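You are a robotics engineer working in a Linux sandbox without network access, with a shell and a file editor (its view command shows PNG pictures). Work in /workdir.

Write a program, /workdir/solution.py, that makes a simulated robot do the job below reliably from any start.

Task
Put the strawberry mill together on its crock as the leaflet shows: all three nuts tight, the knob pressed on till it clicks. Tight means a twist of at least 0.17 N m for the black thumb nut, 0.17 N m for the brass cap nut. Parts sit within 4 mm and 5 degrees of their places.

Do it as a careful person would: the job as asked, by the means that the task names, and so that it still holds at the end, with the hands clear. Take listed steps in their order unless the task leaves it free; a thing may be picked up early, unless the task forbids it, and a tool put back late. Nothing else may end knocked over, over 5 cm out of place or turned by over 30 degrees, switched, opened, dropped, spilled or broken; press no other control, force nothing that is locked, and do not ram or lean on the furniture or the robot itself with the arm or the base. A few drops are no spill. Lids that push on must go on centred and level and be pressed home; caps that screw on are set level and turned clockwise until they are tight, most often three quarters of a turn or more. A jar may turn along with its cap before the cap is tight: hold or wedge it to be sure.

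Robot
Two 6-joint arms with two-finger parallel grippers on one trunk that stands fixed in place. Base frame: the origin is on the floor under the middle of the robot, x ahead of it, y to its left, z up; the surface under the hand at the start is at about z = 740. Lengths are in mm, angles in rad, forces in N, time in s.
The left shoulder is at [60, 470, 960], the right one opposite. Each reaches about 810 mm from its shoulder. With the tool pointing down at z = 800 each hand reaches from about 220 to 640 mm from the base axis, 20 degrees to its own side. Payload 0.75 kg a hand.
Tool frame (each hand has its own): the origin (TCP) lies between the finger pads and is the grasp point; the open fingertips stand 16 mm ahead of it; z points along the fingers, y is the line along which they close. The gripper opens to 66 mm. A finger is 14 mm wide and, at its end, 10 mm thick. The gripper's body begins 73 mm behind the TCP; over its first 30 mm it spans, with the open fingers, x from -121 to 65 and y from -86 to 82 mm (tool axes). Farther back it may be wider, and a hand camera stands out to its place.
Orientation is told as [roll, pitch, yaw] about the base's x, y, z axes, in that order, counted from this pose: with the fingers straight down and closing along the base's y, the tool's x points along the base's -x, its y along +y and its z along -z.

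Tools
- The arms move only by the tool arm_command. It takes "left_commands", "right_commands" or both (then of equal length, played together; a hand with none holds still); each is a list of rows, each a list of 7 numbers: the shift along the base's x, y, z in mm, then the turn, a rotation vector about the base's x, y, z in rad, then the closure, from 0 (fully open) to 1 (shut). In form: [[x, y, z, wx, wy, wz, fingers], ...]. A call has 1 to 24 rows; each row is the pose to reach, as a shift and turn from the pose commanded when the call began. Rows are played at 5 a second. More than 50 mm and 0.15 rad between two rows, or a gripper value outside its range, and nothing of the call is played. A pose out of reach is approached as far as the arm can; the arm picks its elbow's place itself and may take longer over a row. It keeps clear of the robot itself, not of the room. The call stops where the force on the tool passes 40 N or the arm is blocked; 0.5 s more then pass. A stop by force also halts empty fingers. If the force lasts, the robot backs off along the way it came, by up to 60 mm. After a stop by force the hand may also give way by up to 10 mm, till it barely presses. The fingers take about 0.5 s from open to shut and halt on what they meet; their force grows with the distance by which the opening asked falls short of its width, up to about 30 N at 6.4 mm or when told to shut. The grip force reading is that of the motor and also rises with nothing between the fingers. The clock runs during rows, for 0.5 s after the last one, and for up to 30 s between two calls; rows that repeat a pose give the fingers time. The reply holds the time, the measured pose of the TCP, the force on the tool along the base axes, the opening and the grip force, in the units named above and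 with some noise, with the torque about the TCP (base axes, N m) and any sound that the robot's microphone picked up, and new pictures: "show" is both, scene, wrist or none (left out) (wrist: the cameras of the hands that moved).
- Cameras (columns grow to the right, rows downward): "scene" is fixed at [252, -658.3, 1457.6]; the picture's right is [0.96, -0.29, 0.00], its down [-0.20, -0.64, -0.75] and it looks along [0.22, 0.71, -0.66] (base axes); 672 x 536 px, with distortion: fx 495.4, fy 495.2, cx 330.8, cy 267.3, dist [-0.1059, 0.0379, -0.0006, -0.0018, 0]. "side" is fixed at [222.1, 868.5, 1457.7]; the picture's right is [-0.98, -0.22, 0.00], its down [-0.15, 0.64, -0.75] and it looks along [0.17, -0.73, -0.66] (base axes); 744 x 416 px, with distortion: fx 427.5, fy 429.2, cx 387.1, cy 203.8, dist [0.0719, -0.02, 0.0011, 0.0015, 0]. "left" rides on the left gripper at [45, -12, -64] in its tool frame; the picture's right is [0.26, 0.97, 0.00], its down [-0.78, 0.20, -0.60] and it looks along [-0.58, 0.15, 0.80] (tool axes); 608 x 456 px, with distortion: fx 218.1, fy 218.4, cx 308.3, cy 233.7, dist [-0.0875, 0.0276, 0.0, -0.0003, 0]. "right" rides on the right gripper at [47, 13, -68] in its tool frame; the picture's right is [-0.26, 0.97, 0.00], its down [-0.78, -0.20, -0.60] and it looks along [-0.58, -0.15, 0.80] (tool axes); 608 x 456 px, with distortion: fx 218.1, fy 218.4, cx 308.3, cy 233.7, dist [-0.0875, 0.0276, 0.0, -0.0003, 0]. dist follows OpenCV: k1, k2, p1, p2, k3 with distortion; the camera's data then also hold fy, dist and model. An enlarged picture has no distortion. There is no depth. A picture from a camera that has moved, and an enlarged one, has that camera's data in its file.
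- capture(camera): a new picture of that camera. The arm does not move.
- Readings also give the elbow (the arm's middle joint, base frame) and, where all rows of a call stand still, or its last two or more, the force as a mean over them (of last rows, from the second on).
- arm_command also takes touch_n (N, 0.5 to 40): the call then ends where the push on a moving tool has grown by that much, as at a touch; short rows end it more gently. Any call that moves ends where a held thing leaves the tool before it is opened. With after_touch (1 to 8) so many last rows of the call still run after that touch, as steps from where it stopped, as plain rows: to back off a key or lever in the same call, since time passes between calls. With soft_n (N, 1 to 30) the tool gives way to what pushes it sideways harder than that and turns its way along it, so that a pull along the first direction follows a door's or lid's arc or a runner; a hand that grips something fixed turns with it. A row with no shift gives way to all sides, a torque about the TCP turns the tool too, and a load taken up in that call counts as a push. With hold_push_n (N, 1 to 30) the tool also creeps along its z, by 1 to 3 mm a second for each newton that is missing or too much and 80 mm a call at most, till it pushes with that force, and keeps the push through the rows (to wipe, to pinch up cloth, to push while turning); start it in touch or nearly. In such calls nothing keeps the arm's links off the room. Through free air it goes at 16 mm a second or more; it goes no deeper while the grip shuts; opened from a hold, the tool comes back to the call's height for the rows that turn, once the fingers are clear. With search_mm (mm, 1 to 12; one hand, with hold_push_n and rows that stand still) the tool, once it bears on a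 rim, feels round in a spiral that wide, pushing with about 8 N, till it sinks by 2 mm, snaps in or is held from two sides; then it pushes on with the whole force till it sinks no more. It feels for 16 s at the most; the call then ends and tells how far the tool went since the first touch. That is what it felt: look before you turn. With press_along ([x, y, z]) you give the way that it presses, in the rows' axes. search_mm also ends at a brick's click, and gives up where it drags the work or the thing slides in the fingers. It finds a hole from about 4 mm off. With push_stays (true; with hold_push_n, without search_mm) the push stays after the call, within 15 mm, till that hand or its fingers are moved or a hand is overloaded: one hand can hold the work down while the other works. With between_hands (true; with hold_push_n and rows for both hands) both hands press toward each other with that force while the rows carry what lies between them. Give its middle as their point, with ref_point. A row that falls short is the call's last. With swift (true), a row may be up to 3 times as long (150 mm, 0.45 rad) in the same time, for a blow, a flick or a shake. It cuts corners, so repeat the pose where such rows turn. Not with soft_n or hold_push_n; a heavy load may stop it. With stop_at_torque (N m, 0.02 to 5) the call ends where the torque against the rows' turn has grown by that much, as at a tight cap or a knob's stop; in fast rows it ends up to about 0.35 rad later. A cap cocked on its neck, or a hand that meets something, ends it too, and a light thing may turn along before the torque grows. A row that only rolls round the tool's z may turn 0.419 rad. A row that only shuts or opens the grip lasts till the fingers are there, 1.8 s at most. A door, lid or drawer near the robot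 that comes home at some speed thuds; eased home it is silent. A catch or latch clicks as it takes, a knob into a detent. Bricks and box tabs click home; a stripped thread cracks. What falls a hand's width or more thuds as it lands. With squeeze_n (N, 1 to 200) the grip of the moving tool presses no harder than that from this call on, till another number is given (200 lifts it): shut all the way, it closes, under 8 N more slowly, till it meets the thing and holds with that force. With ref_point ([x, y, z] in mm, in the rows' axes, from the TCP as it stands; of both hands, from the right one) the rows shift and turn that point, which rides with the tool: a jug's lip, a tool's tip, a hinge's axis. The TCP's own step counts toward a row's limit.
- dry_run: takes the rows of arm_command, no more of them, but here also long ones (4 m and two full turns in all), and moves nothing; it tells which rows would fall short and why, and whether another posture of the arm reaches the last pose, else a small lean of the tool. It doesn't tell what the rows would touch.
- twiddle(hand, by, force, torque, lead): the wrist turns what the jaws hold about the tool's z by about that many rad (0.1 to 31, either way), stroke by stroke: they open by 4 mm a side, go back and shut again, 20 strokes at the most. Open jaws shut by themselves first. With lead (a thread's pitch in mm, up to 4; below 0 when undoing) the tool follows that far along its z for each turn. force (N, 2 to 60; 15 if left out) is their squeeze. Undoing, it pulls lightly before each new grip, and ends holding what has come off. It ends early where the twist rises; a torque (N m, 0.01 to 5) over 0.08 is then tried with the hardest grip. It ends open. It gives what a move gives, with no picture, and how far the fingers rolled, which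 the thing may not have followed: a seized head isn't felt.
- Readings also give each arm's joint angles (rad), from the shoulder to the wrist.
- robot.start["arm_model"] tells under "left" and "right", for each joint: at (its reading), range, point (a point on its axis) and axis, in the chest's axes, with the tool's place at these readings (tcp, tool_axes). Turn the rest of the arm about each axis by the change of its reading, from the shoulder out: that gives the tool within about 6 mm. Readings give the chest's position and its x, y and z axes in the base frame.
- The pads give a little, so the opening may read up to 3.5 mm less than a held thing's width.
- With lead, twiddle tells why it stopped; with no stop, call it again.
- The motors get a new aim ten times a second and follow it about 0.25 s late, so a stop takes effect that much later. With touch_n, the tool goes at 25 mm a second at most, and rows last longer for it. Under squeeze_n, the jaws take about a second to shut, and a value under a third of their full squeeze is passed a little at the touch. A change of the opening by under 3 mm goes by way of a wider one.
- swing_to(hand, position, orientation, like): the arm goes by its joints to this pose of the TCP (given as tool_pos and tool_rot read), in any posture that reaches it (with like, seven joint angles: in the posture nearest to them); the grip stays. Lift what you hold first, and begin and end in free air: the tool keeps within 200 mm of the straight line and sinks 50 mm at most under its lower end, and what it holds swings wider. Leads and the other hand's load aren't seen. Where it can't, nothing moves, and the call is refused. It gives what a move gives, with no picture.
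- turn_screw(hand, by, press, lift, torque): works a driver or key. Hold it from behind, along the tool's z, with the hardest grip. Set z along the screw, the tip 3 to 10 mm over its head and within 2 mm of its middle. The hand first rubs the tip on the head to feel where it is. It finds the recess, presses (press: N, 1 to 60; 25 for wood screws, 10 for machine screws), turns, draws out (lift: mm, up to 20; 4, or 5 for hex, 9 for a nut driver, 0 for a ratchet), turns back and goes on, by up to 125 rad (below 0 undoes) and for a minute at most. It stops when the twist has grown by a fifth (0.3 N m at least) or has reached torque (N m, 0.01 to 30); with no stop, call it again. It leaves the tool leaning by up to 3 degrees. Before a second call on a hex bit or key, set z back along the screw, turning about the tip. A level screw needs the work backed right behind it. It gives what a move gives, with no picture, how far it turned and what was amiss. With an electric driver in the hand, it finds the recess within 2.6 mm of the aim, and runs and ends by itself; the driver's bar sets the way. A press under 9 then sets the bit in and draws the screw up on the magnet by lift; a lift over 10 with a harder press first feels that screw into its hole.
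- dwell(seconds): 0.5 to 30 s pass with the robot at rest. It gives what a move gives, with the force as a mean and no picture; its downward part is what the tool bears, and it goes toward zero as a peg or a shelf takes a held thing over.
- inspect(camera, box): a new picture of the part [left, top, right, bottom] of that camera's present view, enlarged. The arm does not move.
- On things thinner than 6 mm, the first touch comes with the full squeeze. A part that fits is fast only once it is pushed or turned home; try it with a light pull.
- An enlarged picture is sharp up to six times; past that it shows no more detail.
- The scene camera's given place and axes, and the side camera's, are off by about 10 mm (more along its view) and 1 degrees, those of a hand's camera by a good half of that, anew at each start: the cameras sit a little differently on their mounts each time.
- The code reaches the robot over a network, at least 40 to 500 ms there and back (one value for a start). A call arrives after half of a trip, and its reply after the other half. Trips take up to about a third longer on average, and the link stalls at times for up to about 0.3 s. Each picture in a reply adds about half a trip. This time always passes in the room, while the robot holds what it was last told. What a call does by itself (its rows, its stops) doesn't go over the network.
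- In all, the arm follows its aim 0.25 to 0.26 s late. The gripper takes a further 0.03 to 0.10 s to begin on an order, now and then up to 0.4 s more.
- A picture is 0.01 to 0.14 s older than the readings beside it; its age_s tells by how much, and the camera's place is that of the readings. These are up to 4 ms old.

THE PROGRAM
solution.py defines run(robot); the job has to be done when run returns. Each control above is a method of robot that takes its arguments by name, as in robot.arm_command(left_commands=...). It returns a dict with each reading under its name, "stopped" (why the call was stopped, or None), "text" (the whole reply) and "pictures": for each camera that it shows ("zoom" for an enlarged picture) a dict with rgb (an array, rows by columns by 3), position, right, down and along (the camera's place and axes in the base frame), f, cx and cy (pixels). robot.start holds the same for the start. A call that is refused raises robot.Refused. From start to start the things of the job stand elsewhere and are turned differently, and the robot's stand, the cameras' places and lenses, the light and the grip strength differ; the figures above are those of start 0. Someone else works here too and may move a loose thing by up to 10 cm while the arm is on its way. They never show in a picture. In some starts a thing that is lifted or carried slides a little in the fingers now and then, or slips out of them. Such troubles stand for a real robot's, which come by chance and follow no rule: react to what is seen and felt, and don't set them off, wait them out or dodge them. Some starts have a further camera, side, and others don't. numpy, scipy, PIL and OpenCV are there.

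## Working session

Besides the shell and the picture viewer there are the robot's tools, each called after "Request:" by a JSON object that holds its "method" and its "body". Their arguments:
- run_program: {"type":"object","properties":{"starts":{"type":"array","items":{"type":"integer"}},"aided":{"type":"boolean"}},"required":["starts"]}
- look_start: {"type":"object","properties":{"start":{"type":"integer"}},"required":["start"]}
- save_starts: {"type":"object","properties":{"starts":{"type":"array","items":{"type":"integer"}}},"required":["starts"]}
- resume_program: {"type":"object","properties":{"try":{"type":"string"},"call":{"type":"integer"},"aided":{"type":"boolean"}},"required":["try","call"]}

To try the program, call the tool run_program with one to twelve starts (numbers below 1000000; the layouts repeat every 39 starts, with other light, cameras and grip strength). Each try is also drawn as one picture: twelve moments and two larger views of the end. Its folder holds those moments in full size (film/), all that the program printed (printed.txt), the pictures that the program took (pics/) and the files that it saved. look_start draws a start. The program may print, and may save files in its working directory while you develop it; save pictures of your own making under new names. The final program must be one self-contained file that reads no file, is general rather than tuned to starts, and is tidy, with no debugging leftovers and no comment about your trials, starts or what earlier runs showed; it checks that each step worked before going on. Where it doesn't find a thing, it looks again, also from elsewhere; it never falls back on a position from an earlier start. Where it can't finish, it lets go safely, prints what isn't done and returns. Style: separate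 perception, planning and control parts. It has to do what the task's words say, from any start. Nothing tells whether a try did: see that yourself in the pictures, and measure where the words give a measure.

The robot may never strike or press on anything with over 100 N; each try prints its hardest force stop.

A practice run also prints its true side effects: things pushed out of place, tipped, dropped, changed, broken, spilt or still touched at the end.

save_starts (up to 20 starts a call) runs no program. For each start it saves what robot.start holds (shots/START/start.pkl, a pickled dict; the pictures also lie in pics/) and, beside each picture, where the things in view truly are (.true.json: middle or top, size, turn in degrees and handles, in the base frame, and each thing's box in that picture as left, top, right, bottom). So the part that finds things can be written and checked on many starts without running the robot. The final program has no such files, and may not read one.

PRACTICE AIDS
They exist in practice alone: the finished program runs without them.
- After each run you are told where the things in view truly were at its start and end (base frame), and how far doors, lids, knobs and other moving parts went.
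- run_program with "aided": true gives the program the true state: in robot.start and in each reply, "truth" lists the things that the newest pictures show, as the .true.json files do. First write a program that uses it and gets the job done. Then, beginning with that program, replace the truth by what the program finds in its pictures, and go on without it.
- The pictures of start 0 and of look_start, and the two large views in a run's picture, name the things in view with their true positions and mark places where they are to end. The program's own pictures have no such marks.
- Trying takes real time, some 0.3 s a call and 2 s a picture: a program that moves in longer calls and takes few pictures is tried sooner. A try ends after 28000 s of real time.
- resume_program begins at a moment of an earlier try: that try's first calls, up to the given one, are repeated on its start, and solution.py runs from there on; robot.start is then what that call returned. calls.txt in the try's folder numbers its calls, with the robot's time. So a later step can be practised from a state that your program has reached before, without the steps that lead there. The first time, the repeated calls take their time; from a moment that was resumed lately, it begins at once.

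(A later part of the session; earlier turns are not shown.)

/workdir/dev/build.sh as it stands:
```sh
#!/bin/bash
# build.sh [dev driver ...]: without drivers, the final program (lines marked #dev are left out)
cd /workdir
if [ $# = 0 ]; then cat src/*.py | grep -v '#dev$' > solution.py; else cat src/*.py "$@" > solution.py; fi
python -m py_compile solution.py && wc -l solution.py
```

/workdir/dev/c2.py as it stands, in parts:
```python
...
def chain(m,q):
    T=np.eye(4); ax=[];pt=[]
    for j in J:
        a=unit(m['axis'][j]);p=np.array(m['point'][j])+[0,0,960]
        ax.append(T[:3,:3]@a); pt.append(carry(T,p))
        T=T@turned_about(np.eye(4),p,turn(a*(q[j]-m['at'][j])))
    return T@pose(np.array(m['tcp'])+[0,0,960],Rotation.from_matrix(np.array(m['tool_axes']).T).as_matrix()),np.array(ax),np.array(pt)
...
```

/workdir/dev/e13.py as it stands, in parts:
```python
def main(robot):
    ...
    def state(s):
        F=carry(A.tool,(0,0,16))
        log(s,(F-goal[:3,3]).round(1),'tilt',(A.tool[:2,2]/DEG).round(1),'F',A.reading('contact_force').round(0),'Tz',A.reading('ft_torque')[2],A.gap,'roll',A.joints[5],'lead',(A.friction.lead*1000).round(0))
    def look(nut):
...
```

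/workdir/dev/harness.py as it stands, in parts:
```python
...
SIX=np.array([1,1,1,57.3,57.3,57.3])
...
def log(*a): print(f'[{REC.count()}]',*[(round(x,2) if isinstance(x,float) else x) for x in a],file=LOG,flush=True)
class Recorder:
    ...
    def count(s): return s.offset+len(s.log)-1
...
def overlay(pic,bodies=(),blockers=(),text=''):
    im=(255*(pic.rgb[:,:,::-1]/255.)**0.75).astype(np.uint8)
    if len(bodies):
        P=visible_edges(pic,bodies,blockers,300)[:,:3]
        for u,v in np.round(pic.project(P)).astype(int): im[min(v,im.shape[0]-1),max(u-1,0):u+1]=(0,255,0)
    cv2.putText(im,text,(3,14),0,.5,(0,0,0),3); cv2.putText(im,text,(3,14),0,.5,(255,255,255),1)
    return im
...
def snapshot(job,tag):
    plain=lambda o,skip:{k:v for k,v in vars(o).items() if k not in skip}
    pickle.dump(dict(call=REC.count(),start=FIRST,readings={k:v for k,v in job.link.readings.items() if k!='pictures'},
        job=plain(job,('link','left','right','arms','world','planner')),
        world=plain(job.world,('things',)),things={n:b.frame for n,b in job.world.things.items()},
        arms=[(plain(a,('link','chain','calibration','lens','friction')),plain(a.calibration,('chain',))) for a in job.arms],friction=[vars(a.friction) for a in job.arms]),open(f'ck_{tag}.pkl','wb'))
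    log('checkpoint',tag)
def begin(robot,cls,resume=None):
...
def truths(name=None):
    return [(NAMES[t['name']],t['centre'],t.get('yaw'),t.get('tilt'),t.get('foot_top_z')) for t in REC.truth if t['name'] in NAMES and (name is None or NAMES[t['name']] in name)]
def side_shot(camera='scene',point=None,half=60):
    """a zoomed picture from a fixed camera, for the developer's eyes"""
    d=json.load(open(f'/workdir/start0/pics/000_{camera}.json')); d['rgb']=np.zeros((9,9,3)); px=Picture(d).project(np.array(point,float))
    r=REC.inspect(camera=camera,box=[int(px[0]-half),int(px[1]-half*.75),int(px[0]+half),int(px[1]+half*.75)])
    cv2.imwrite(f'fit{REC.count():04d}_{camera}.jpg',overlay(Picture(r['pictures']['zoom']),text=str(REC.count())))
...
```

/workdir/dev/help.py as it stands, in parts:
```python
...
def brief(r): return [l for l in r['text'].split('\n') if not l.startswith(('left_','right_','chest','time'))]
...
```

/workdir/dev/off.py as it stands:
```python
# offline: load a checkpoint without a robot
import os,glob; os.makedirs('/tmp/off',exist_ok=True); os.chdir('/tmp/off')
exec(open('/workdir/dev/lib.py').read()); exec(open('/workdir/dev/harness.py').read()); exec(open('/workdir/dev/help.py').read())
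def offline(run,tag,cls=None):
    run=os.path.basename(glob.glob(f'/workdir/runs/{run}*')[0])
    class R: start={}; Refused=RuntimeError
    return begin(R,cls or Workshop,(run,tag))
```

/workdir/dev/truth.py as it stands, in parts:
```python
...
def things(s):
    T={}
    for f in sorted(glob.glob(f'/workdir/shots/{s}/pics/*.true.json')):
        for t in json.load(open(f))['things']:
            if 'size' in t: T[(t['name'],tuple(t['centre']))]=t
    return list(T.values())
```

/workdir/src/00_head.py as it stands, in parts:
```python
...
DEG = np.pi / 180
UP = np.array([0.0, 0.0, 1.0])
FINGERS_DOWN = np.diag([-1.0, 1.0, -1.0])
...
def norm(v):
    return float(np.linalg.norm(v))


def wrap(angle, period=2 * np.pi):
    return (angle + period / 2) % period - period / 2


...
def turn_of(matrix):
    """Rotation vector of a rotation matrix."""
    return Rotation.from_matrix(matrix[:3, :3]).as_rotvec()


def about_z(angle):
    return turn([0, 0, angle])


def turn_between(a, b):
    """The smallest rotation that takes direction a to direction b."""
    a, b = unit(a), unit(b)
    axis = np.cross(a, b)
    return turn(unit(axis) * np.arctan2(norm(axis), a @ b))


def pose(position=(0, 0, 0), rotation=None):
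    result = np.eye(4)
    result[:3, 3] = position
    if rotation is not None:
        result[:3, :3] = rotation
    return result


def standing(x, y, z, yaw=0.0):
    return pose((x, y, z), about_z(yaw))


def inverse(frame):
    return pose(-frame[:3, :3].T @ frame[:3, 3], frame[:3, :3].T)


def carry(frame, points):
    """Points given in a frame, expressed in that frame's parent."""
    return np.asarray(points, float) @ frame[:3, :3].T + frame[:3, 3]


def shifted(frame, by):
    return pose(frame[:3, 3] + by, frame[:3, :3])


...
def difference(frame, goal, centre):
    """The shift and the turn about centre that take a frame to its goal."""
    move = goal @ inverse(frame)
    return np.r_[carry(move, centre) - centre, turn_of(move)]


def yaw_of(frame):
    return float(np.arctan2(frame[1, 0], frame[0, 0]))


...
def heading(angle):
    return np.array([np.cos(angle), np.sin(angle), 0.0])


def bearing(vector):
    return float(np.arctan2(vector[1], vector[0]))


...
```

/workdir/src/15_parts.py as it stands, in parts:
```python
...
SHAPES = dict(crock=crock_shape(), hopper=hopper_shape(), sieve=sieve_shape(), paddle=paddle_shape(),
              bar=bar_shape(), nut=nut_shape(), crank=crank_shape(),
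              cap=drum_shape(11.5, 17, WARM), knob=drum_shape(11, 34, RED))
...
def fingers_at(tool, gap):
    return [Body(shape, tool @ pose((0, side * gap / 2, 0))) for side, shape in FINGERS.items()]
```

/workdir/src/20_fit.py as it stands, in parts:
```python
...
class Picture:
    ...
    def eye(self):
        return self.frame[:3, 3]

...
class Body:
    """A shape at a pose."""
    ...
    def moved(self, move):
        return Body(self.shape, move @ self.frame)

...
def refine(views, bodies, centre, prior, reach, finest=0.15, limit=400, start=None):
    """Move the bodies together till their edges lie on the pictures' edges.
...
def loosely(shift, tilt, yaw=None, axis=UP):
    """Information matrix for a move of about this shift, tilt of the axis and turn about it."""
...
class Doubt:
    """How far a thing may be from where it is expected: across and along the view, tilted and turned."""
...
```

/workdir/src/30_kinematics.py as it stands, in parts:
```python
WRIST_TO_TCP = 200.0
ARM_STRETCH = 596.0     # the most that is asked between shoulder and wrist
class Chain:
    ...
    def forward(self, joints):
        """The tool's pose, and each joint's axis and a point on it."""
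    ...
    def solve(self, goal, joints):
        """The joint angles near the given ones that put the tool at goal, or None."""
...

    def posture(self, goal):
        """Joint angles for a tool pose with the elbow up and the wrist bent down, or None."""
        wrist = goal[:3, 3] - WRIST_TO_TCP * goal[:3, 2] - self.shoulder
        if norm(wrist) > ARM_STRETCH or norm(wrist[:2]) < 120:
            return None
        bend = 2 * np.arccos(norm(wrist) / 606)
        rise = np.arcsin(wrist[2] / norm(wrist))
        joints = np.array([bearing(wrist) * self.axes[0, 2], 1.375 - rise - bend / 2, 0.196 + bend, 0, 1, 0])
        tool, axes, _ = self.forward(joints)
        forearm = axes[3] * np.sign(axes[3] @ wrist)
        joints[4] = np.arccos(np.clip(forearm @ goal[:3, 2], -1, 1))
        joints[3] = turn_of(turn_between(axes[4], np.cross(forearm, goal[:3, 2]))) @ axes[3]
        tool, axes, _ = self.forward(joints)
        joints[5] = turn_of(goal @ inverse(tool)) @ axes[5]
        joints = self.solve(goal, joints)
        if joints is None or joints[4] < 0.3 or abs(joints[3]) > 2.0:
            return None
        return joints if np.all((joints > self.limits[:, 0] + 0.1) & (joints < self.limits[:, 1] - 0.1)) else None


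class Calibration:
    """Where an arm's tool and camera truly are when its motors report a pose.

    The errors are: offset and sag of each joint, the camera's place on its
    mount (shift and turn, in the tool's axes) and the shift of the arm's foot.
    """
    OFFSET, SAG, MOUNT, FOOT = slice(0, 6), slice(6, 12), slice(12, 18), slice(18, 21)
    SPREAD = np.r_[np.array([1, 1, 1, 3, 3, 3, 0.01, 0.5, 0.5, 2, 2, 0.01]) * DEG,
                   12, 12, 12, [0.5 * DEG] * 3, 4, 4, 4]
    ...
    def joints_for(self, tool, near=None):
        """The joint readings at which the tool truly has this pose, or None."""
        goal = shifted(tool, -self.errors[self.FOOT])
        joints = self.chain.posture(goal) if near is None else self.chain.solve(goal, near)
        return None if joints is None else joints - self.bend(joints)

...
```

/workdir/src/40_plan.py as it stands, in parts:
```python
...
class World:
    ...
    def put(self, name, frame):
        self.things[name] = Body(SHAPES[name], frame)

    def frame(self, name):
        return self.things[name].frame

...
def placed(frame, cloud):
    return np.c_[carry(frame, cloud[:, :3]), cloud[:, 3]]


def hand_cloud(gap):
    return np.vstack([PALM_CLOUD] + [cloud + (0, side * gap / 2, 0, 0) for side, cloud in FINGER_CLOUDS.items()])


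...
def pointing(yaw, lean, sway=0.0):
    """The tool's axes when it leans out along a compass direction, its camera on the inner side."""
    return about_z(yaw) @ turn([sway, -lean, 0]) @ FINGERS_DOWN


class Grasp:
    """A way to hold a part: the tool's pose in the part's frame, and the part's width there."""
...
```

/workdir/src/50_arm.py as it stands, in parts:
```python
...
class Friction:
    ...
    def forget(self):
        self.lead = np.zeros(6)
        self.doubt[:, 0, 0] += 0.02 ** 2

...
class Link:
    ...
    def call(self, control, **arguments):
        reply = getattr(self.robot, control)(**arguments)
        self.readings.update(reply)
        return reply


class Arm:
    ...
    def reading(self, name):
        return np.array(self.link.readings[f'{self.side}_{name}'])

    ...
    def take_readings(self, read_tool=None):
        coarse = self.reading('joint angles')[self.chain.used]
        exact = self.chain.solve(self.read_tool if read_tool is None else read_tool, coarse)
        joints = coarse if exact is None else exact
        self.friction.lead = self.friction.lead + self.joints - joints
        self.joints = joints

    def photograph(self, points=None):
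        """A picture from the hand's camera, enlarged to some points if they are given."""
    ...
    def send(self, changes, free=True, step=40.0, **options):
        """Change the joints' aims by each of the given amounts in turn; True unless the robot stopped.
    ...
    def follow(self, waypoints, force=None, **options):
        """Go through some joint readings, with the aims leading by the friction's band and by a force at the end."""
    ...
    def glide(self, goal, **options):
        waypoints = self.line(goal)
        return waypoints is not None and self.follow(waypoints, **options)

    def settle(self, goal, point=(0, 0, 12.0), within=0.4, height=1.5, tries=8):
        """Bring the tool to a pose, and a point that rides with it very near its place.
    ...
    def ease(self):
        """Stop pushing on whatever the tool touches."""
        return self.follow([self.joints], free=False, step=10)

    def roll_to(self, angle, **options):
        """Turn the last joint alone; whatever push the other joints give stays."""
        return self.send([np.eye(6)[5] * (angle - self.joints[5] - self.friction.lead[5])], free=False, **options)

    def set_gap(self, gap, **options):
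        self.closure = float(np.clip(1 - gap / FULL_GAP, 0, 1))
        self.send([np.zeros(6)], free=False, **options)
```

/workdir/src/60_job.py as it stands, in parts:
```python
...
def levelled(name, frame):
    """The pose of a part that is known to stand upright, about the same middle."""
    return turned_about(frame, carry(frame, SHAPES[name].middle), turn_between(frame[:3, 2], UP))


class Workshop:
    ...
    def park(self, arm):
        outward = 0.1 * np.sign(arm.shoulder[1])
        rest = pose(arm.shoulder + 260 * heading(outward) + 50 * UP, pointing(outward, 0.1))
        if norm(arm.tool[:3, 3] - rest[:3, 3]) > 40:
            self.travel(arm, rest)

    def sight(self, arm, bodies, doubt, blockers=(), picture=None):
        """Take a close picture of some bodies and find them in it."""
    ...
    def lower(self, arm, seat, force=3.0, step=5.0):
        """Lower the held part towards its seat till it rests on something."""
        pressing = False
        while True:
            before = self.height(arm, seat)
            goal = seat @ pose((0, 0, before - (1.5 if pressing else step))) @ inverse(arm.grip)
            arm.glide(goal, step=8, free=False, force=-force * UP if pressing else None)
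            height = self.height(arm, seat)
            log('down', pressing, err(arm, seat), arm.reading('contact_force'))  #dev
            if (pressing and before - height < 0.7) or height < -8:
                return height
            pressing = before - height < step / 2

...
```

View /workdir/start0/pics/000_scene.png

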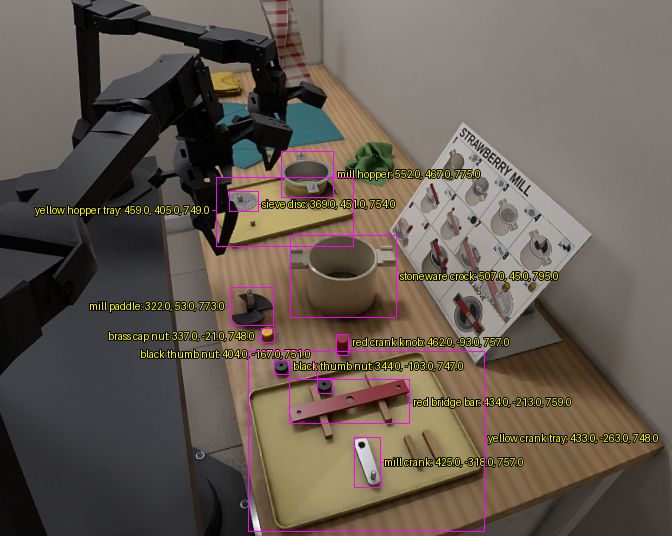

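```bash
cd /workdir; ls view runs runs/028_start0 | head -150; cat dev/lib.py dev/v.sh dev/m.py; cat dev/truth.py
```

```text
runs:
003_start0
004_start0
005_start0
006_start0
007_start0
007_start5
008_start0
008_start1
008_start10
008_start12
008_start14
008_start16
008_start2
008_start23
008_start3
008_start5
008_start7
008_start9
009_start0
010_start0
011_start1
012_start1
013_start0
014_start0
015_start0
016_start0
017_start0
018_start0
019_start0
020_start0
021_start0
022_start0
023_start0
024_start0
025_start0
026_start0
027_start0
028_start0

runs/028_start0:
calls.txt
ck_cap_on.pkl
ck_end.pkl
ck_stroke0.pkl
ck_stroke1.pkl
ck_stroke2.pkl
ck_stroke3.pkl
ck_stroke4.pkl
ck_stroke5.pkl
ck_stroke6.pkl
ck_stroke7.pkl
ck_stroke8.pkl
ck_stroke9.pkl
film
film.png
fit0329_crank.jpg
fit0329_crank.pkl
fit0333_cap.jpg
fit0333_cap.pkl
fit0337_cap.jpg
fit0337_cap.pkl
fit0344_cap.jpg
fit0344_cap.pkl
fit0347_cap.jpg
fit0347_cap.pkl
fit0348_crock+hopper+sieve+paddle+bar+crank.jpg
fit0348_crock+hopper+sieve+paddle+bar+crank.pkl
fit0350_thread.jpg
fit0350_thread.pkl
fit0353_thread.jpg
fit0353_thread.pkl
fit0354_cap.jpg
fit0354_cap.pkl
fit0362_cap.jpg
fit0362_cap.pkl
fit0367_cap.jpg
fit0367_cap.pkl
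fit0375_cap.jpg
fit0375_cap.pkl
fit0385_cap.jpg
fit0385_cap.pkl
fit0396_cap.jpg
fit0396_cap.pkl
fit0407_cap.jpg
fit0407_cap.pkl
fit0418_cap.jpg
fit0418_cap.pkl
fit0429_cap.jpg
fit0429_cap.pkl
fit0440_cap.jpg
fit0440_cap.pkl
fit0452_cap.jpg
fit0452_cap.pkl
fit0464_cap.jpg
fit0464_cap.pkl
fit0475_cap.jpg
fit0475_cap.pkl
fit0478_side.jpg
log.txt
moves.txt
pics
printed.txt
rec.pkl
solution.py

view:
a.png
b.png
m0.png
m1.png
import glob,pickle,json,sys,time
exec(''.join(open(f).read() for f in sorted(glob.glob('/workdir/src/*.py'))))
np.set_printoptions(linewidth=200,suppress=True,precision=2)
def tile(ims,cols,out='/workdir/view/a.png'):
    h=max(i.shape[0] for i in ims);w=max(i.shape[1] for i in ims)
    W=np.zeros((h*((len(ims)+cols-1)//cols),w*cols,3),np.uint8)
    for k,i in enumerate(ims): W[(k//cols)*h:(k//cols)*h+i.shape[0],(k%cols)*w:(k%cols)*w+i.shape[1]]=i
    cv2.imwrite(out,W)
def draw(pic,bodies=(),blockers=(),sc=1,col=(0,255,0),im=None,text=None):
    if im is None:
        im=(255*(pic.rgb[:,:,::-1]/255.)**0.75).astype(np.uint8)
        if sc!=1: im=cv2.resize(im,None,fx=sc,fy=sc,interpolation=cv2.INTER_CUBIC if sc>1 else cv2.INTER_AREA)
    if len(bodies):
        P=visible_edges(pic,bodies,blockers,500)[:,:3]
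        for u,v in np.round((pic.project(P)+0.5)*sc-0.5).astype(int): im[min(v,im.shape[0]-1),max(u-1,0):u+1]=col
    if text: cv2.putText(im,text,(3,14),0,.5,(0,0,0),3); cv2.putText(im,text,(3,14),0,.5,(255,255,255),1)
    return im
def unpack(r):
    r=dict(r); r['pictures']={k:{**{a:b for a,b in p.items() if a!='png'},'rgb':cv2.imdecode(np.frombuffer(p['png'],np.uint8),1)} for k,p in r['pictures'].items()}
    return r
NAMES={'stoneware crock':'crock','mill hopper':'hopper','sieve disc':'sieve','mill paddle':'paddle','red bridge bar':'bar','mill crank':'crank','black thumb nut':'nut','brass cap nut':'cap','red crank knob':'knob','yellow hopper tray':'tray','yellow crank tray':'tray','mill leaflet':'leaflet'}
def true_frame(t):
    F=standing(t['centre'][0],t['centre'][1],t['foot_top_z'][0],t['yaw']*DEG)
    return F@pose([-26.7,0,0]) if t['name']=='mill crank' else F
def load(run):
    """arms, pictures (with .side, .zoom, .gap), truth"""
    log=pickle.load(open(f'/workdir/runs/{run}/rec.pkl','rb'))
    class R: start=unpack(log[0][2])
    link=Link(R); arms={s:Arm(link,s) for s in('left','right')}; pics=[]; T={}
    for n,(name,k,r) in enumerate(log):
        for t in r.get('truth',[]):
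            if t['name'] in NAMES: T[(t['name'],tuple(t['centre']))]=t
        if name in('capture','inspect') and k['camera'] in arms:
            rr=unpack(r); setattr(R,name,staticmethod(lambda rr=rr,**_:rr)); p=arms[k['camera']].photograph(np.zeros((2,3)) if name=='inspect' else None)
            p.side=k['camera']; p.zoom=name=='inspect'; p.gap=arms[p.side].gap; p.call=n; pics.append(p)
        else: link.readings.update(r)
    return arms,pics,[(NAMES[t['name']],true_frame(t),t) for t in T.values()]
def shape_named(n): return FINGERS[n[1]] if isinstance(n,tuple) else SHAPES[n]
def loadfit(f):
    d=pickle.load(open(f,'rb')); p=Picture.__new__(Picture); vars(p).update(d['pic']); p._tones={}
    p.rgb=cv2.imdecode(np.frombuffer(d['png'],np.uint8),1); d['p']=p; d['file']=f
    d['B']=[Body(shape_named(n),F) for n,F in d['bodies']]; d['K']=[Body(shape_named(n),F) for n,F in d['blockers']]; d['D']=Doubt(**d['doubt'])
    return d
def ortho(pic,F,xs,ys,z,sc=8):
    g=np.stack(np.meshgrid(np.arange(xs[0],xs[1],1/sc),np.arange(ys[1],ys[0],-1/sc),[z]),-1)[:,:,0]
    im=pic.sample(pic.rgb,pic.project(carry(F,g)))[:,:,::-1].astype(float); lo,hi=np.percentile(im,(2,99.5)); im=np.clip((im-lo)/(hi-lo)*255,0,255).astype(np.uint8).copy()
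    for x in range(int(np.ceil(xs[0]/10))*10,int(xs[1]),10):
        for y in range(int(np.ceil(ys[0]/10))*10,int(ys[1]),10): cv2.circle(im,(int((x-xs[0])*sc),int((ys[1]-y)*sc)),1,(0,0,255),-1)
        cv2.putText(im,str(x),(int((x-xs[0])*sc)-8,10),0,.35,(255,0,0))
    for y in range(int(np.ceil(ys[0]/10))*10,int(ys[1]),10): cv2.putText(im,str(y),(0,int((ys[1]-y)*sc)+3),0,.35,(255,0,0))
    return im
from scipy.optimize import least_squares
_g=open('/workdir/dev/geo.py').read(); exec(_g[_g.index('def fitparams'):_g.index('def tru(')])
#!/bin/bash
# v.sh [run] [cols] [scale] [lo] [hi]: log and montage of a run (default: the latest)
cd /workdir; r=${1:-$(ls runs | tail -1)}; d=$(ls -d runs/$r* | head -1); cut -c1-200 $d/log.txt | tail -${N:-90}; python dev/m.py $(basename $d) ${4:-0} ${5:-9999} ${2:-5} ${3:-.66}
#!/usr/bin/env python
# m.py run [first call] [last call] [cols] [scale]: montage of the fit overlays
import sys,glob,cv2,numpy as np,re
run=glob.glob('/workdir/runs/'+sys.argv[1]+'*')[0]; a=sys.argv[2:]+[None]*4
lo,hi,cols,sc=int(a[0] or 0),int(a[1] or 9999),int(a[2] or 4),float(a[3] or .75)
ims=[cv2.resize(cv2.imread(f),None,fx=sc,fy=sc,interpolation=cv2.INTER_AREA) for f in sorted(glob.glob(run+'/fit*.jpg')) if lo<=int(re.search(r'fit(\d+)',f)[1])<=hi]
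h=int(456*sc);w=int(608*sc);cols=min(cols,len(ims))
W=np.zeros((h*((len(ims)+cols-1)//cols),w*cols,3),np.uint8)
for k,i in enumerate(ims):
    f=min(1,h/i.shape[0],w/i.shape[1]); i=cv2.resize(i,(int(i.shape[1]*f),int(i.shape[0]*f)),interpolation=cv2.INTER_AREA)
    W[(k//cols)*h:(k//cols)*h+i.shape[0],(k%cols)*w:(k%cols)*w+i.shape[1]]=i
cv2.imwrite('/workdir/view/a.png',W); print(len(ims),W.shape)
import json,glob,pickle
import numpy as np
def things(s):
    T={}
    for f in sorted(glob.glob(f'/workdir/shots/{s}/pics/*.true.json')):
        for t in json.load(open(f))['things']:
            if 'size' in t: T[(t['name'],tuple(t['centre']))]=t
    return list(T.values())
```

```bash
cd /workdir; cat > dev/k2.py <<'EOF'
exec(open('/workdir/dev/off.py').read())
job=offline('028','end'); W=job.world
L,R=job.arms
def ik(A,tool,flip):
    goal=shifted(tool,-A.calibration.errors[18:21]); c=A.chain
    wrist=goal[:3,3]-WRIST_TO_TCP*goal[:3,2]-c.shoulder
    if norm(wrist)>ARM_STRETCH: return None
    bend=2*np.arccos(norm(wrist)/606); rise=np.arcsin(wrist[2]/norm(wrist))
    q=np.array([bearing(wrist)*c.axes[0,2],1.375-rise-bend/2,0.196+bend,0,1,0]); t,ax,_=c.forward(q)
    fo=ax[3]*np.sign(ax[3]@wrist); q[4]=flip*np.arccos(np.clip(fo@goal[:3,2],-1,1))
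    q[3]=turn_of(turn_between(ax[4],flip*np.cross(fo,goal[:3,2])))@ax[3]
    t,ax,_=c.forward(q); q[5]=turn_of(goal@inverse(t))@ax[5]
    return c.solve(goal,q)
def gapof(H,C):
    d,i=cKDTree(H[:,:3]).query(C[:,:3]); return (d-C[:,3]-H[i,3]).min()
capc=hand_cloud(38); hc=hand_cloud(34)
# option 2: relative geometry only; crank along +x, cap hand leaning from azimuth az (where its wrist is)
for hl in (35,45,50,55):
  H=placed(Grasp((54,0,4.5),np.pi,hl*DEG,18,3).tool,hc)
  for cl in (10,20,30,40):
    row=[]
    for az in (90,110,130,150,180):
      for yaw,sg in((az*DEG+np.pi,1),(az*DEG,-1)):
        row.append(gapof(H,placed(pose((0,0,7.6))@Grasp((0,0,11),yaw,sg*cl*DEG,23,5).tool,capc)))
    print('holder lean',hl,'cap lean',cl,' | '.join(f'{a:3.0f} {b:3.0f}' for a,b in zip(row[::2],row[1::2])))
for yaw,sg,label in((np.pi,1,'mount up'),(0,-1,'camera up')):
  for lean in(60,65,70,75,80,90):
    H=placed(Grasp((54,0,4.5),yaw,sg*lean*DEG,18,3).tool,hc)
    print(label,lean,round(H[:,2].min()),' '.join(f'{gapof(H,placed(pose((0,0,7.6+22),pointing(psi*DEG,0)),capc)):3.0f}' for psi in range(0,181,15)))
for d in (560,620,680,740,800):
  row=[]
  for lean in(60,70,80):
    for off in(0,20,40):
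      P=np.r_[(R.shoulder+d*heading(.9))[:2],858]; F=pose(P,about_z(.9+np.pi+off*DEG)); T=F@Grasp((54,0,4.5),np.pi,lean*DEG,18,3).tool
      qs=[q for q in (ik(R,T,1),ik(R,T,-1)) if q is not None]
      q=min(qs,key=lambda q:abs(q[3])) if qs else None
      row.append('     -     ' if q is None else f'{q[3]:5.1f},{q[4]:5.2f}')
  print(d,'|'.join(row))
EOF
python dev/k2.py
```

```text
holder lean 35 cap lean 10  -9  -9 |  -9  -8 |  -9  -9 |  -8  -8 |  -9  -8
holder lean 35 cap lean 20  -8  -9 |  -9  -8 |  -9  -9 |  -9  -9 |  -9  -8
holder lean 35 cap lean 30  -9  -8 |  -8  -9 |  -9  -8 |  -8  -8 | -10  -5
holder lean 35 cap lean 40  -9  -8 |  -7  -7 |  -8  -3 |  -9   1 |  -9  11
holder lean 45 cap lean 10  -9  -8 |  -8  -8 |  -8  -8 |  -8  -8 |  -9  -7
holder lean 45 cap lean 20  -7  -9 |  -8  -8 |  -8  -6 |  -9  -7 | -10  -0
holder lean 45 cap lean 30  -9  -7 |  -8  -6 |  -7  -4 |  -7   6 |  -9  19
holder lean 45 cap lean 40  -7  -7 |  -7   4 |  -7  14 |  -7  23 |  -7  35
holder lean 50 cap lean 10  -8  -9 |  -9  -8 |  -8  -6 |  -8  -8 |  -9  -2
holder lean 50 cap lean 20  -7  -8 |  -4  -2 |  -9  -2 |  -8   1 |  -9  13
holder lean 50 cap lean 30  -7  -8 |  -4   3 |  -8   9 |  -7  17 |  -8  31
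holder lean 50 cap lean 40  -2   1 |  -4  14 |  -8  24 |  -8  34 |  -3  46
holder lean 55 cap lean 10  -8  -8 |  -7  -8 |  -9   0 |  -9  -1 |  -9   8
holder lean 55 cap lean 20  -7  -9 |  -1   4 |  -7   9 |  -9  12 |  -9  25
holder lean 55 cap lean 30  -7  -9 |   7  16 |  -9  22 |  -9  29 |  -9  43
holder lean 55 cap lean 40  -1   3 |   8  25 |   1  34 |  -1  37 |   5  46
mount up 60 -7  -9  -8  -9  -0  -7  -6  -8  -6  -7  -0  -2  -2   3
mount up 65 -16  -9  -8  -8   7  -5  -5  -6  -5  -5   9   6   7  13
mount up 70 -24  -9  -9  -7  14   2  -0   3  -0   2  16  16  17  22
mount up 75 -33  -8  -8  -3  22  11   9  12   9  11  24  26  27  33
mount up 80 -41  -7  -8   2  30  21  19  22  19  21  31  33  37  43
mount up 90 -56   9   7  17  35  34  34  33  33  32  31  34  38  43
camera up 60 -57  -7  -7  -8   6  -5  -7  -4  -7  -5   6   9  11  17
camera up 65 -68  -6  -7  -7  13   3   1   5   1   3  13  17  18  24
camera up 70 -79  -4  -6  -1  20  12  10  13  10  12  21  25  26  32
camera up 75 -90   3   2   5  26  21  18  22  18  21  29  33  34  40
camera up 80 -100  10  10  12  33  29  27  31  27  29  31  34  39  43
camera up 90 -117  26  25  28  34  33  33  31  33  33  32  35  40  43
560  -0.0,-0.46| -1.0,-0.59|  1.5, 0.88| -0.0,-0.77| -0.8,-0.83| -1.4,-1.02| -0.0,-1.08| -0.7,-1.09| -1.3,-1.20
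620  -0.0,-0.34| -1.2,-0.52|  1.4, 0.86| -0.0,-0.64| -0.9,-0.73| -1.5,-0.97| -0.0,-0.93| -0.7,-0.97| -1.3,-1.13
680  -0.0,-0.21| -1.4,-0.46|  1.3, 0.86| -0.0,-0.50| -1.0,-0.63|  1.6, 0.93| -0.0,-0.78| -0.8,-0.84| -1.4,-1.06
740  -0.1,-0.05|  1.4, 0.44|  1.1, 0.91| -0.0,-0.34| -1.2,-0.53|  1.4, 0.92| -0.0,-0.61| -0.9,-0.71| -1.5,-0.99
800   0.0, 0.16|  1.0, 0.52|     -     | -0.0,-0.14| -1.6,-0.47|     -     | -0.0,-0.41| -1.1,-0.58|     -     
```

```bash
cd /workdir; python - <<'EOF'
import re
p='src/30_kinematics.py'; s=open(p).read()
old=s[s.index('    def posture(self, goal):'):s.index('class Calibration')]
new='''    def posture(self, goal):
        """Joint angles for a tool pose with the elbow up, or None.

        The wrist is bent down, or up where the tool is nearly level.
        """
        wrist = goal[:3, 3] - WRIST_TO_TCP * goal[:3, 2] - self.shoulder
        if norm(wrist) > ARM_STRETCH or norm(wrist[:2]) < 120:
            return None
        way = 1 if goal[2, 2] < -0.35 else -1
        bend = 2 * np.arccos(norm(wrist) / 606)
        rise = np.arcsin(wrist[2] / norm(wrist))
        joints = np.array([bearing(wrist) * self.axes[0, 2], 1.375 - rise - bend / 2, 0.196 + bend, 0, way, 0])
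        tool, axes, _ = self.forward(joints)
        forearm = axes[3] * np.sign(axes[3] @ wrist)
        joints[4] = way * np.arccos(np.clip(forearm @ goal[:3, 2], -1, 1))
        joints[3] = turn_of(turn_between(axes[4], way * np.cross(forearm, goal[:3, 2]))) @ axes[3]
        tool, axes, _ = self.forward(joints)
        joints[5] = turn_of(goal @ inverse(tool)) @ axes[5]
        joints = self.solve(goal, joints)
        if joints is None or way * joints[4] < 0.3 or abs(joints[3]) > 2.0:
            return None
        return joints if np.all((joints > self.limits[:, 0] + 0.1) & (joints < self.limits[:, 1] - 0.1)) else None


'''
s=s.replace(old,new); open(p,'w').write(s)
p='src/50_arm.py'; s=open(p).read()
s=s.replace('''    def set_gap(self, gap, **options):''','''    def swing(self, joints):
        """Let the robot take the arm to some joint readings, even through the straight wrist."""
        tool, like = self.chain.forward(joints)[0], self.reading('joint angles')
        like[self.chain.used] = joints
        angles = Rotation.from_matrix(tool[:3, :3] @ FINGERS_DOWN).as_euler('xyz')
        reply = self.link.call('swing_to', hand=self.side, position=tool[:3, 3].tolist(), orientation=angles.tolist(),
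                               like=like.tolist())
        self.take_readings()
        self.friction.forget()
        return not reply['stopped']

    def set_gap(self, gap, **options):''')
open(p,'w').write(s)
EOF
cat > dev/e14.py <<'EOF'
def main(robot):
    job=begin(robot,Workshop,('028_start0','end')); W=job.world; A=job.left; B=job.right; goal=job.goal
    W.put('cap',goal); job.mill.append('cap')
    def state(s,A=A):
        log(s,A.side,(carry(A.tool,(0,0,16))-goal[:3,3]).round(1),'F',A.reading('contact_force').round(0),'T',A.reading('ft_torque'),A.gap,'q',A.joints,'lead',(A.friction.lead*1000).round(0))
    def tr(): log([(t[0],t[1],t[2],t[3],t[4][0]) for t in truths(['cap','crank','crock'])])
    def over(h): return pose(W.frame('cap')[:3,3]+(h+16)*UP,turn_between(A.tool[:3,2],-UP)@A.tool[:3,:3])
    def look():
        P=W.frame('paddle'); W.put('crank',P@pose((0,0,52))@standing(0,0,0,yaw_of(inverse(P)@W.frame('crank'))))
        p=A.photograph(goal[:3,3]+np.array([[70,70,20],[-70,-70,0],[70,-70,0],[-70,70,0]]))
        best=None
        for yaw in np.arange(0,360,5)*DEG:
            F=standing(*W.frame('crank')[:3,3],yaw)
            f=refine([(p,fingers_at(A.tool,A.gap)+[W.things['cap']])],[Body(SHAPES['crank'],F)],F[:3,3],loosely(2,1*DEG,4*DEG),4,0.3,limit=150)
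            if best is None or f.score>best[0].score: best=(f,F)
        f,F=best; F=f.move@F; log('crank',f.score,f.count,F[:3,3],yaw_of(F)/DEG); tr(); W.put('crank',standing(*F[:3,3],yaw_of(F)))
        cv2.imwrite(f'fit{REC.count():04d}_crank.jpg',overlay(p,[W.things['crank']]))
    want=bearing(B.shoulder-goal[:3,3]); need=(46*DEG-want)%(2*np.pi); log('want',want/DEG,need)
    A.roll_to(A.joints[5]-need,stop_at_torque=.25); state('turned'); A.ease(); A.set_gap(38); A.glide(over(8))
    centre=wrap(A.joints[5]+want-bearing(A.tool[:3,0])); log('centre',centre)
    A.roll_to(centre-np.sign(centre)*2.2); look(); A.roll_to(centre); snapshot(job,'aimed')
    g=Grasp((52,0,5.5),np.pi,80*DEG,18.4,6); T=W.frame('crank')@g.tool
    far=shifted(T@pose((0,0,-100)),40*UP); qf=B.calibration.joints_for(far); log('far',qf,B.calibration.joints_for(T))
    B.set_gap(50); q=B.joints.copy(); q[3]=0; q[4]=-0.4; t=REC.log[-1][2]['time']; log(B.swing(q),brief(REC.log[-1][2]),REC.log[-1][2]['time']-t); state('swung',B)
    B.follow([qf]); state('far',B); log((difference(B.tool,far,far[:3,3])*SIX).round(1))
    side_shot('scene',goal[:3,3]+[0,-100,0],130)
    for back,up,doubt in((50,20,Doubt(15,10,3*DEG,4*DEG)),(25,6,Doubt(5,4,1*DEG,2*DEG))):
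        G=shifted(W.frame('crank')@g.tool@pose((0,0,-back)),up*UP); B.glide(G); B.settle(G,within=2,height=2); state('hover',B)
        fit=job.sight(B,[W.things[n] for n in job.mill],doubt,fingers_at(A.tool,A.gap))
        F=fit.move@W.frame('crank'); f2=job.sight(B,[Body(SHAPES['crank'],F)],Doubt(5,2,1*DEG,3*DEG),[W.things[n].moved(fit.move) for n in job.mill if n!='crank'])
        if fit.score>.3:
            for n in job.mill: W.put(n,fit.move@W.frame(n))
        total=fit.move if back==50 else fit.move@total
    G=W.frame('crank')@g.tool; B.glide(G,step=10); B.settle(G,within=2,height=1.5); state('at',B); log((difference(B.tool,G,G[:3,3])*SIX).round(1))
    for n in job.mill: W.put(n,inverse(total)@W.frame(n))
    side_shot('side',goal[:3,3],40); side_shot('scene',goal[:3,3],40); tr()
    B.set_gap(0); state('shut',B); side_shot('scene',goal[:3,3],40); tr(); snapshot(job,'holding')
    for sg in(1,-1):
        r=REC.dry_run(left_commands=[[0,0,0,0,0,sg*0.15*k,A.closure] for k in range(1,22)]); log(sg,r['text'][:600])
    A.roll_to(min(centre+1.75,2.8)); state('back')
    fit=job.sight(A,[W.things['cap']],Doubt(5,3,1*DEG)); W.put('cap',levelled('cap',fit.move@W.frame('cap')))
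    A.settle(over(6),within=1,height=1.5); A.set_gap(0); state('shut'); snapshot(job,'both')
    A.roll_to(max(centre-1.75,-2.8),stop_at_torque=.22); state('stop'); state('',B); side_shot('scene',goal[:3,3],40); tr()
    for k in range(10):
        if A.joints[5]<centre-1.75: break
        A.send([np.eye(6)[5]*-0.05],free=False); state('more'); 
    state('',B); side_shot('scene',goal[:3,3],40); tr()
    A.ease(); A.set_gap(38); A.glide(over(12)); B.ease(); B.set_gap(50); state('open',B); side_shot('scene',goal[:3,3],40); tr()
    B.glide(far,step=20); q[4]=-0.4; B.follow([q]); q[4]=1.2; B.swing(q); job.park(B); state('parked',B)
    snapshot(job,'captight')
EOF
dev/build.sh dev/harness.py dev/help.py dev/e14.py
```

```text
1831 solution.py
```

Request:
{"method": "resume_program", "body": {"try": "028_start0", "call": 477, "aided": true}}

```text
start 0: the program ran to its end; ended at 1024 s after 56 calls; force stops 0; side effects: none; picture: runs/029_start0/film.png
truly, at the start (base frame, mm): stoneware crock middle [507.0, 45.0, 795.0], turned 165.0 degrees; mill hopper middle [552.0, 467.0, 775.0], turned -95.0 degrees; sieve disc middle [369.0, 451.0, 754.0], turned 96.0 degrees; mill paddle middle [322.0, 53.0, 773.0], turned -3.0 degrees; red bridge bar middle [434.0, -213.0, 759.0], turned -1.0 degrees; mill crank middle [425.0, -318.0, 757.0], turned -93.0 degrees; black thumb nut middle [344.0, -103.0, 747.0], turned -62.0 degrees; black thumb nut middle [404.0, -167.0, 751.0], turned 153.0 degrees; brass cap nut middle [337.0, -21.0, 748.0], turned 6.0 degrees; red crank knob middle [462.0, -93.0, 757.0], turned -96.0 degrees; yellow hopper tray middle [459.0, 405.0, 749.0], turned -84.0 degrees; yellow crank tray middle [433.0, -263.0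, 748.0], turned -91.0 degrees
truly, at the end (base frame, mm): stoneware crock middle [441.0, 156.0, 795.0], turned 146.0 degrees; mill hopper middle [438.0, 156.0, 831.0], turned 146.0 degrees; sieve disc middle [438.0, 158.0, 813.0], turned 67.0 degrees; mill paddle middle [437.0, 157.0, 840.0], turned -52.0 degrees; red bridge bar middle [438.0, 157.0, 852.0], turned 146.0 degrees; mill crank middle [424.0, 132.0, 869.0], turned -118.0 degrees; black thumb nut middle [344.0, -103.0, 747.0], turned -62.0 degrees; black thumb nut middle [404.0, -167.0, 751.0], turned 153.0 degrees; brass cap nut middle [437.0, 156.0, 874.0], turned 20.0 degrees; red crank knob middle [462.0, -93.0, 757.0], turned -96.0 degrees; yellow hopper tray middle [459.0, 405.0, 749.0], turned -84.0 degrees; mill leaflet middle [779.0, 7.0, 873.0], turned -91.0 degrees; yellow crank tray middle [433.0, -263.0, 748.0], turned -91.0 degrees
```

```bash
cd /workdir; N=70 dev/v.sh 029 4 .66
```

```text
[477] want -120.99 2.91
[479] turned left [ 1.7 -1.   4.8] F [ 9. -7.  4.] T [0.09 0.06 0.11] 20.5 q [ 0.69  0.53  1.4   0.02  1.17 -0.12] lead [-1. 14.  6. -4. 20. -1.]
[482] centre 1.74
[484] crank 0.61 68 [433.31 155.01 859.21] -118.8
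[484] [('crock', [441.0, 156.0, 795.0], 146.0, 0, 740.0), ('crank', [424.0, 132.0, 870.0], -119.0, 1, 856.0), ('cap', [438.0, 156.0, 874.0], 109.0, 1, 865.0)]
[485] checkpoint aimed
[485] far [ 0.98  0.46  2.03 -0.04 -0.79  0.12] [ 0.99  0.81  1.56 -0.03 -0.68  0.13]
[487] True [] 3.0
[487] swung right [  68.9 -668.8  389.5] F [ 1. -1.  4.] T [0.02 0.14 0.04] 50.3 q [-0.14 -0.4   2.13 -0.01 -0.39  0.05] lead [0. 0. 0. 0. 0. 0.]
[488] far right [ -65.3 -122.9   48.4] F [-4. -5.  2.] T [ 0.13 -0.03 -0.04] 50.3 q [ 0.97  0.49  2.01 -0.05 -0.79  0.14] lead [ 5. 14. -7. -2. -2.  2.]
[488] [-5.2 -1.9  9.6  0.6 -0.7  0. ]
[492] hover right [-46.1 -82.   30.7] F [ 0.  0. -1.] T [-0.18  0.06 -0.05] 50.3 q [ 0.98  0.63  1.82 -0.05 -0.75  0.18] lead [-0. -0. -0. -4. -0.  4.]
[493] locate crock+hopper+sieve+paddle+bar+crank+cap 0.31 221 [ 3.6  1.3 -2.8 -0.8  0.2  0.4] 0.68
[494] locate crank 0.48 203 [-2.3 -4.4 -2.9  0.2 -0.2 -0.1] 0.16
[495] hover right [-31.9 -59.3   9.4] F [-6. -9.  4.] T [0.16 0.01 0.04] 50.3 q [ 0.98  0.74  1.68 -0.05 -0.71  0.14] lead [ 4. 14. -9. -1.  4. -4.]
[496] locate crock+hopper+sieve+paddle+bar+crank+cap 0.26 155 [-2.4 -4.2 -2.5  0.8 -0.8 -0. ] 0.3
[497] locate crank 0.48 180 [ 1.   0.3  0.1 -0.4  0.1 -1.2] 0.12
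[498] at right [-20.1 -36.3  -1.2] F [-5. -9.  4.] T [ 0.14 -0.12 -0.04] 50.3 q [ 0.99  0.82  1.54 -0.05 -0.65  0.14] lead [ 4. 14. -7. -1.  2.  0.]
[498] [ 1.2 -0.6  0.1  0.1  0.1 -0.1]
[500] [('crock', [441.0, 156.0, 795.0], 146.0, 0, 740.0), ('crank', [424.0, 132.0, 870.0], -119.0, 1, 856.0), ('cap', [438.0, 156.0, 874.0], 109.0, 1, 865.0)]
[501] shut right [-20.  -36.   -1.1] F [-4. -6.  2.] T [ 0.09 -0.09 -0.13] 18.3 q [ 0.98  0.82  1.54 -0.06 -0.65  0.14] lead [ 5. 13. -6.  5.  2. -1.]
[502] [('crock', [441.0, 156.0, 795.0], 146.0, 0, 740.0), ('crank', [424.0, 133.0, 870.0], -118.0, 1, 856.0), ('cap', [437.0, 157.0, 874.0], 109.0, 1, 865.0)]
[502] checkpoint holding
[503] 1 left hand would fall short: row 9, 10, 11, 12, 13, 14, 15, 16, 17, 18, 19, 20, 21 (row 9: joint 6 at its end (1 is at the shoulder); short by 2.0 mm and 0.07 rad; another posture of the arm re
[504] -1 every row is in reach
[505] back left [-1.1 -0.5  7.1] F [-8.  7. -1.] T [-0.08 -0.11 -0.12] 37.4 q [0.7  0.53 1.38 0.01 1.2  2.79] lead [-0. 10. -3.  3. -2.  9.]
[506] locate cap 0.78 400 [-3.9 -2.7 -3.2  0.9 -1.2  0. ] 0.16
[511] shut left [-0.7  1.8  6.3] F [ 2. -1. -1.] T [-0.09 -0.03 -0.01] 21.4 q [0.7  0.53 1.39 0.01 1.2  2.79] lead [-0.  0.  1.  2.  1.  4.]
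[511] checkpoint both
[512] STOPPED arm_command stopped in row 18 (left hand): the torque grew by the amount asked; the commanded pose is now the measured one
[512] stop left [0.  1.5 5.6] F [0. 1. 0.] T [ 0.01  0.11 -0.32] 20.7 q [0.7  0.53 1.39 0.01 1.19 0.75] lead [0. 0. 0. 0. 0. 0.]
[512]  right [-20.  -36.   -1.1] F [1. 2. 1.] T [-0.18  0.12  0.18] 18.3 q [ 0.98  0.82  1.54 -0.06 -0.65  0.14] lead [ 5. 13. -6.  5.  2. -1.]
[513] [('crock', [441.0, 156.0, 795.0], 146.0, 0, 740.0), ('crank', [424.0, 134.0, 870.0], -118.0, 1, 856.0), ('cap', [437.0, 158.0, 873.0], 24.0, 1, 865.0)]
[514] more left [0.  1.4 5.6] F [-1.  0.  1.] T [0.14 0.04 0.34] 20.7 q [0.7  0.53 1.39 0.01 1.19 0.73] lead [  0.  -0.   0.  -1.  -0. -32.]
[515] more left [-0.1  1.3  5.6] F [ 0.  0. -0.] T [0.12 0.04 0.37] 20.7 q [0.7  0.53 1.39 0.01 1.18 0.68] lead [  0.   1.  -1.  -1.   2. -30.]
[516] more left [0.1 1.1 5.6] F [ 4. -5.  2.] T [0.23 0.03 0.55] 20.7 q [0.7  0.53 1.39 0.01 1.18 0.63] lead [  1.  -1.   1.  -3.   1. -36.]
[517] more left [0.2 1.1 5.6] F [-4.  2. -1.] T [-0.1  -0.12  0.56] 21.3 q [0.7  0.53 1.39 0.01 1.18 0.58] lead [  2.   1.  -2.  -6.   4. -35.]
[518] more left [-0.   1.2  5.7] F [-4.  3. -0.] T [-0.17 -0.03  0.49] 21.5 q [0.7  0.53 1.39 0.01 1.19 0.54] lead [  1.  -0.   0.  -4.   0. -38.]
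[519] more left [-0.   1.1  5.7] F [ 2. -2.  1.] T [0.13 0.05 0.36] 21.6 q [0.7  0.53 1.39 0.01 1.18 0.48] lead [  2.   0.  -0.  -6.   1. -30.]
[520] more left [0.1 0.9 5.7] F [ 4. -5.  2.] T [0.15 0.13 0.41] 21.8 q [0.7  0.53 1.39 0.01 1.18 0.43] lead [  1.   0.   0.  -3.   2. -33.]
[521] more left [0.4 0.8 5.9] F [ 2. -2.  1.] T [-0.03  0.08  0.42] 21.9 q [0.7  0.53 1.39 0.01 1.18 0.38] lead [  0.   0.   0.  -2.   3. -37.]
[522] more left [0.4 0.8 5.9] F [-0.  0.  0.] T [0.11 0.04 0.32] 22.0 q [0.7  0.53 1.39 0.01 1.18 0.33] lead [  1.   0.   1.  -3.   2. -32.]
[523] more left [0.2 0.9 5.9] F [-0.  1.  0.] T [-0.06 -0.2   0.24] 22.0 q [0.7  0.53 1.39 0.01 1.18 0.28] lead [ -1.  -0.   1.  -0.   1. -29.]
[523]  right [-20.  -36.   -1.1] F [1. 0. 0.] T [-0.11  0.1  -0.19] 18.3 q [ 0.98  0.82  1.54 -0.06 -0.65  0.14] lead [ 5. 13. -6.  5.  2. -1.]
[524] [('crock', [441.0, 156.0, 795.0], 146.0, 0, 740.0), ('crank', [424.0, 134.0, 870.0], -118.0, 1, 856.0), ('cap', [437.0, 158.0, 873.0], 20.0, 1, 865.0)]
[529] open right [-19.7 -35.7  -0.3] F [ 4.  7. -4.] T [ 0.07 -0.06  0.05] 50.3 q [ 0.98  0.82  1.54 -0.08 -0.65  0.16] lead [  4.  -1.   3.  18.   3. -13.]
[530] [('crock', [441.0, 156.0, 795.0], 146.0, 0, 740.0), ('crank', [424.0, 132.0, 869.0], -118.0, 2, 855.0), ('cap', [437.0, 156.0, 874.0], 20.0, 2, 865.0)]
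[533] parked right [-104.8 -667.4  136.2] F [-1. -0.  2.] T [ 0.08 -0.1   0.05] 50.3 q [-0.14 -0.41  2.13  0.01  1.2   0.03] lead [0. 0. 0. 0. 0. 0.]
[533] checkpoint captight
13 (1200, 1604, 3)
```

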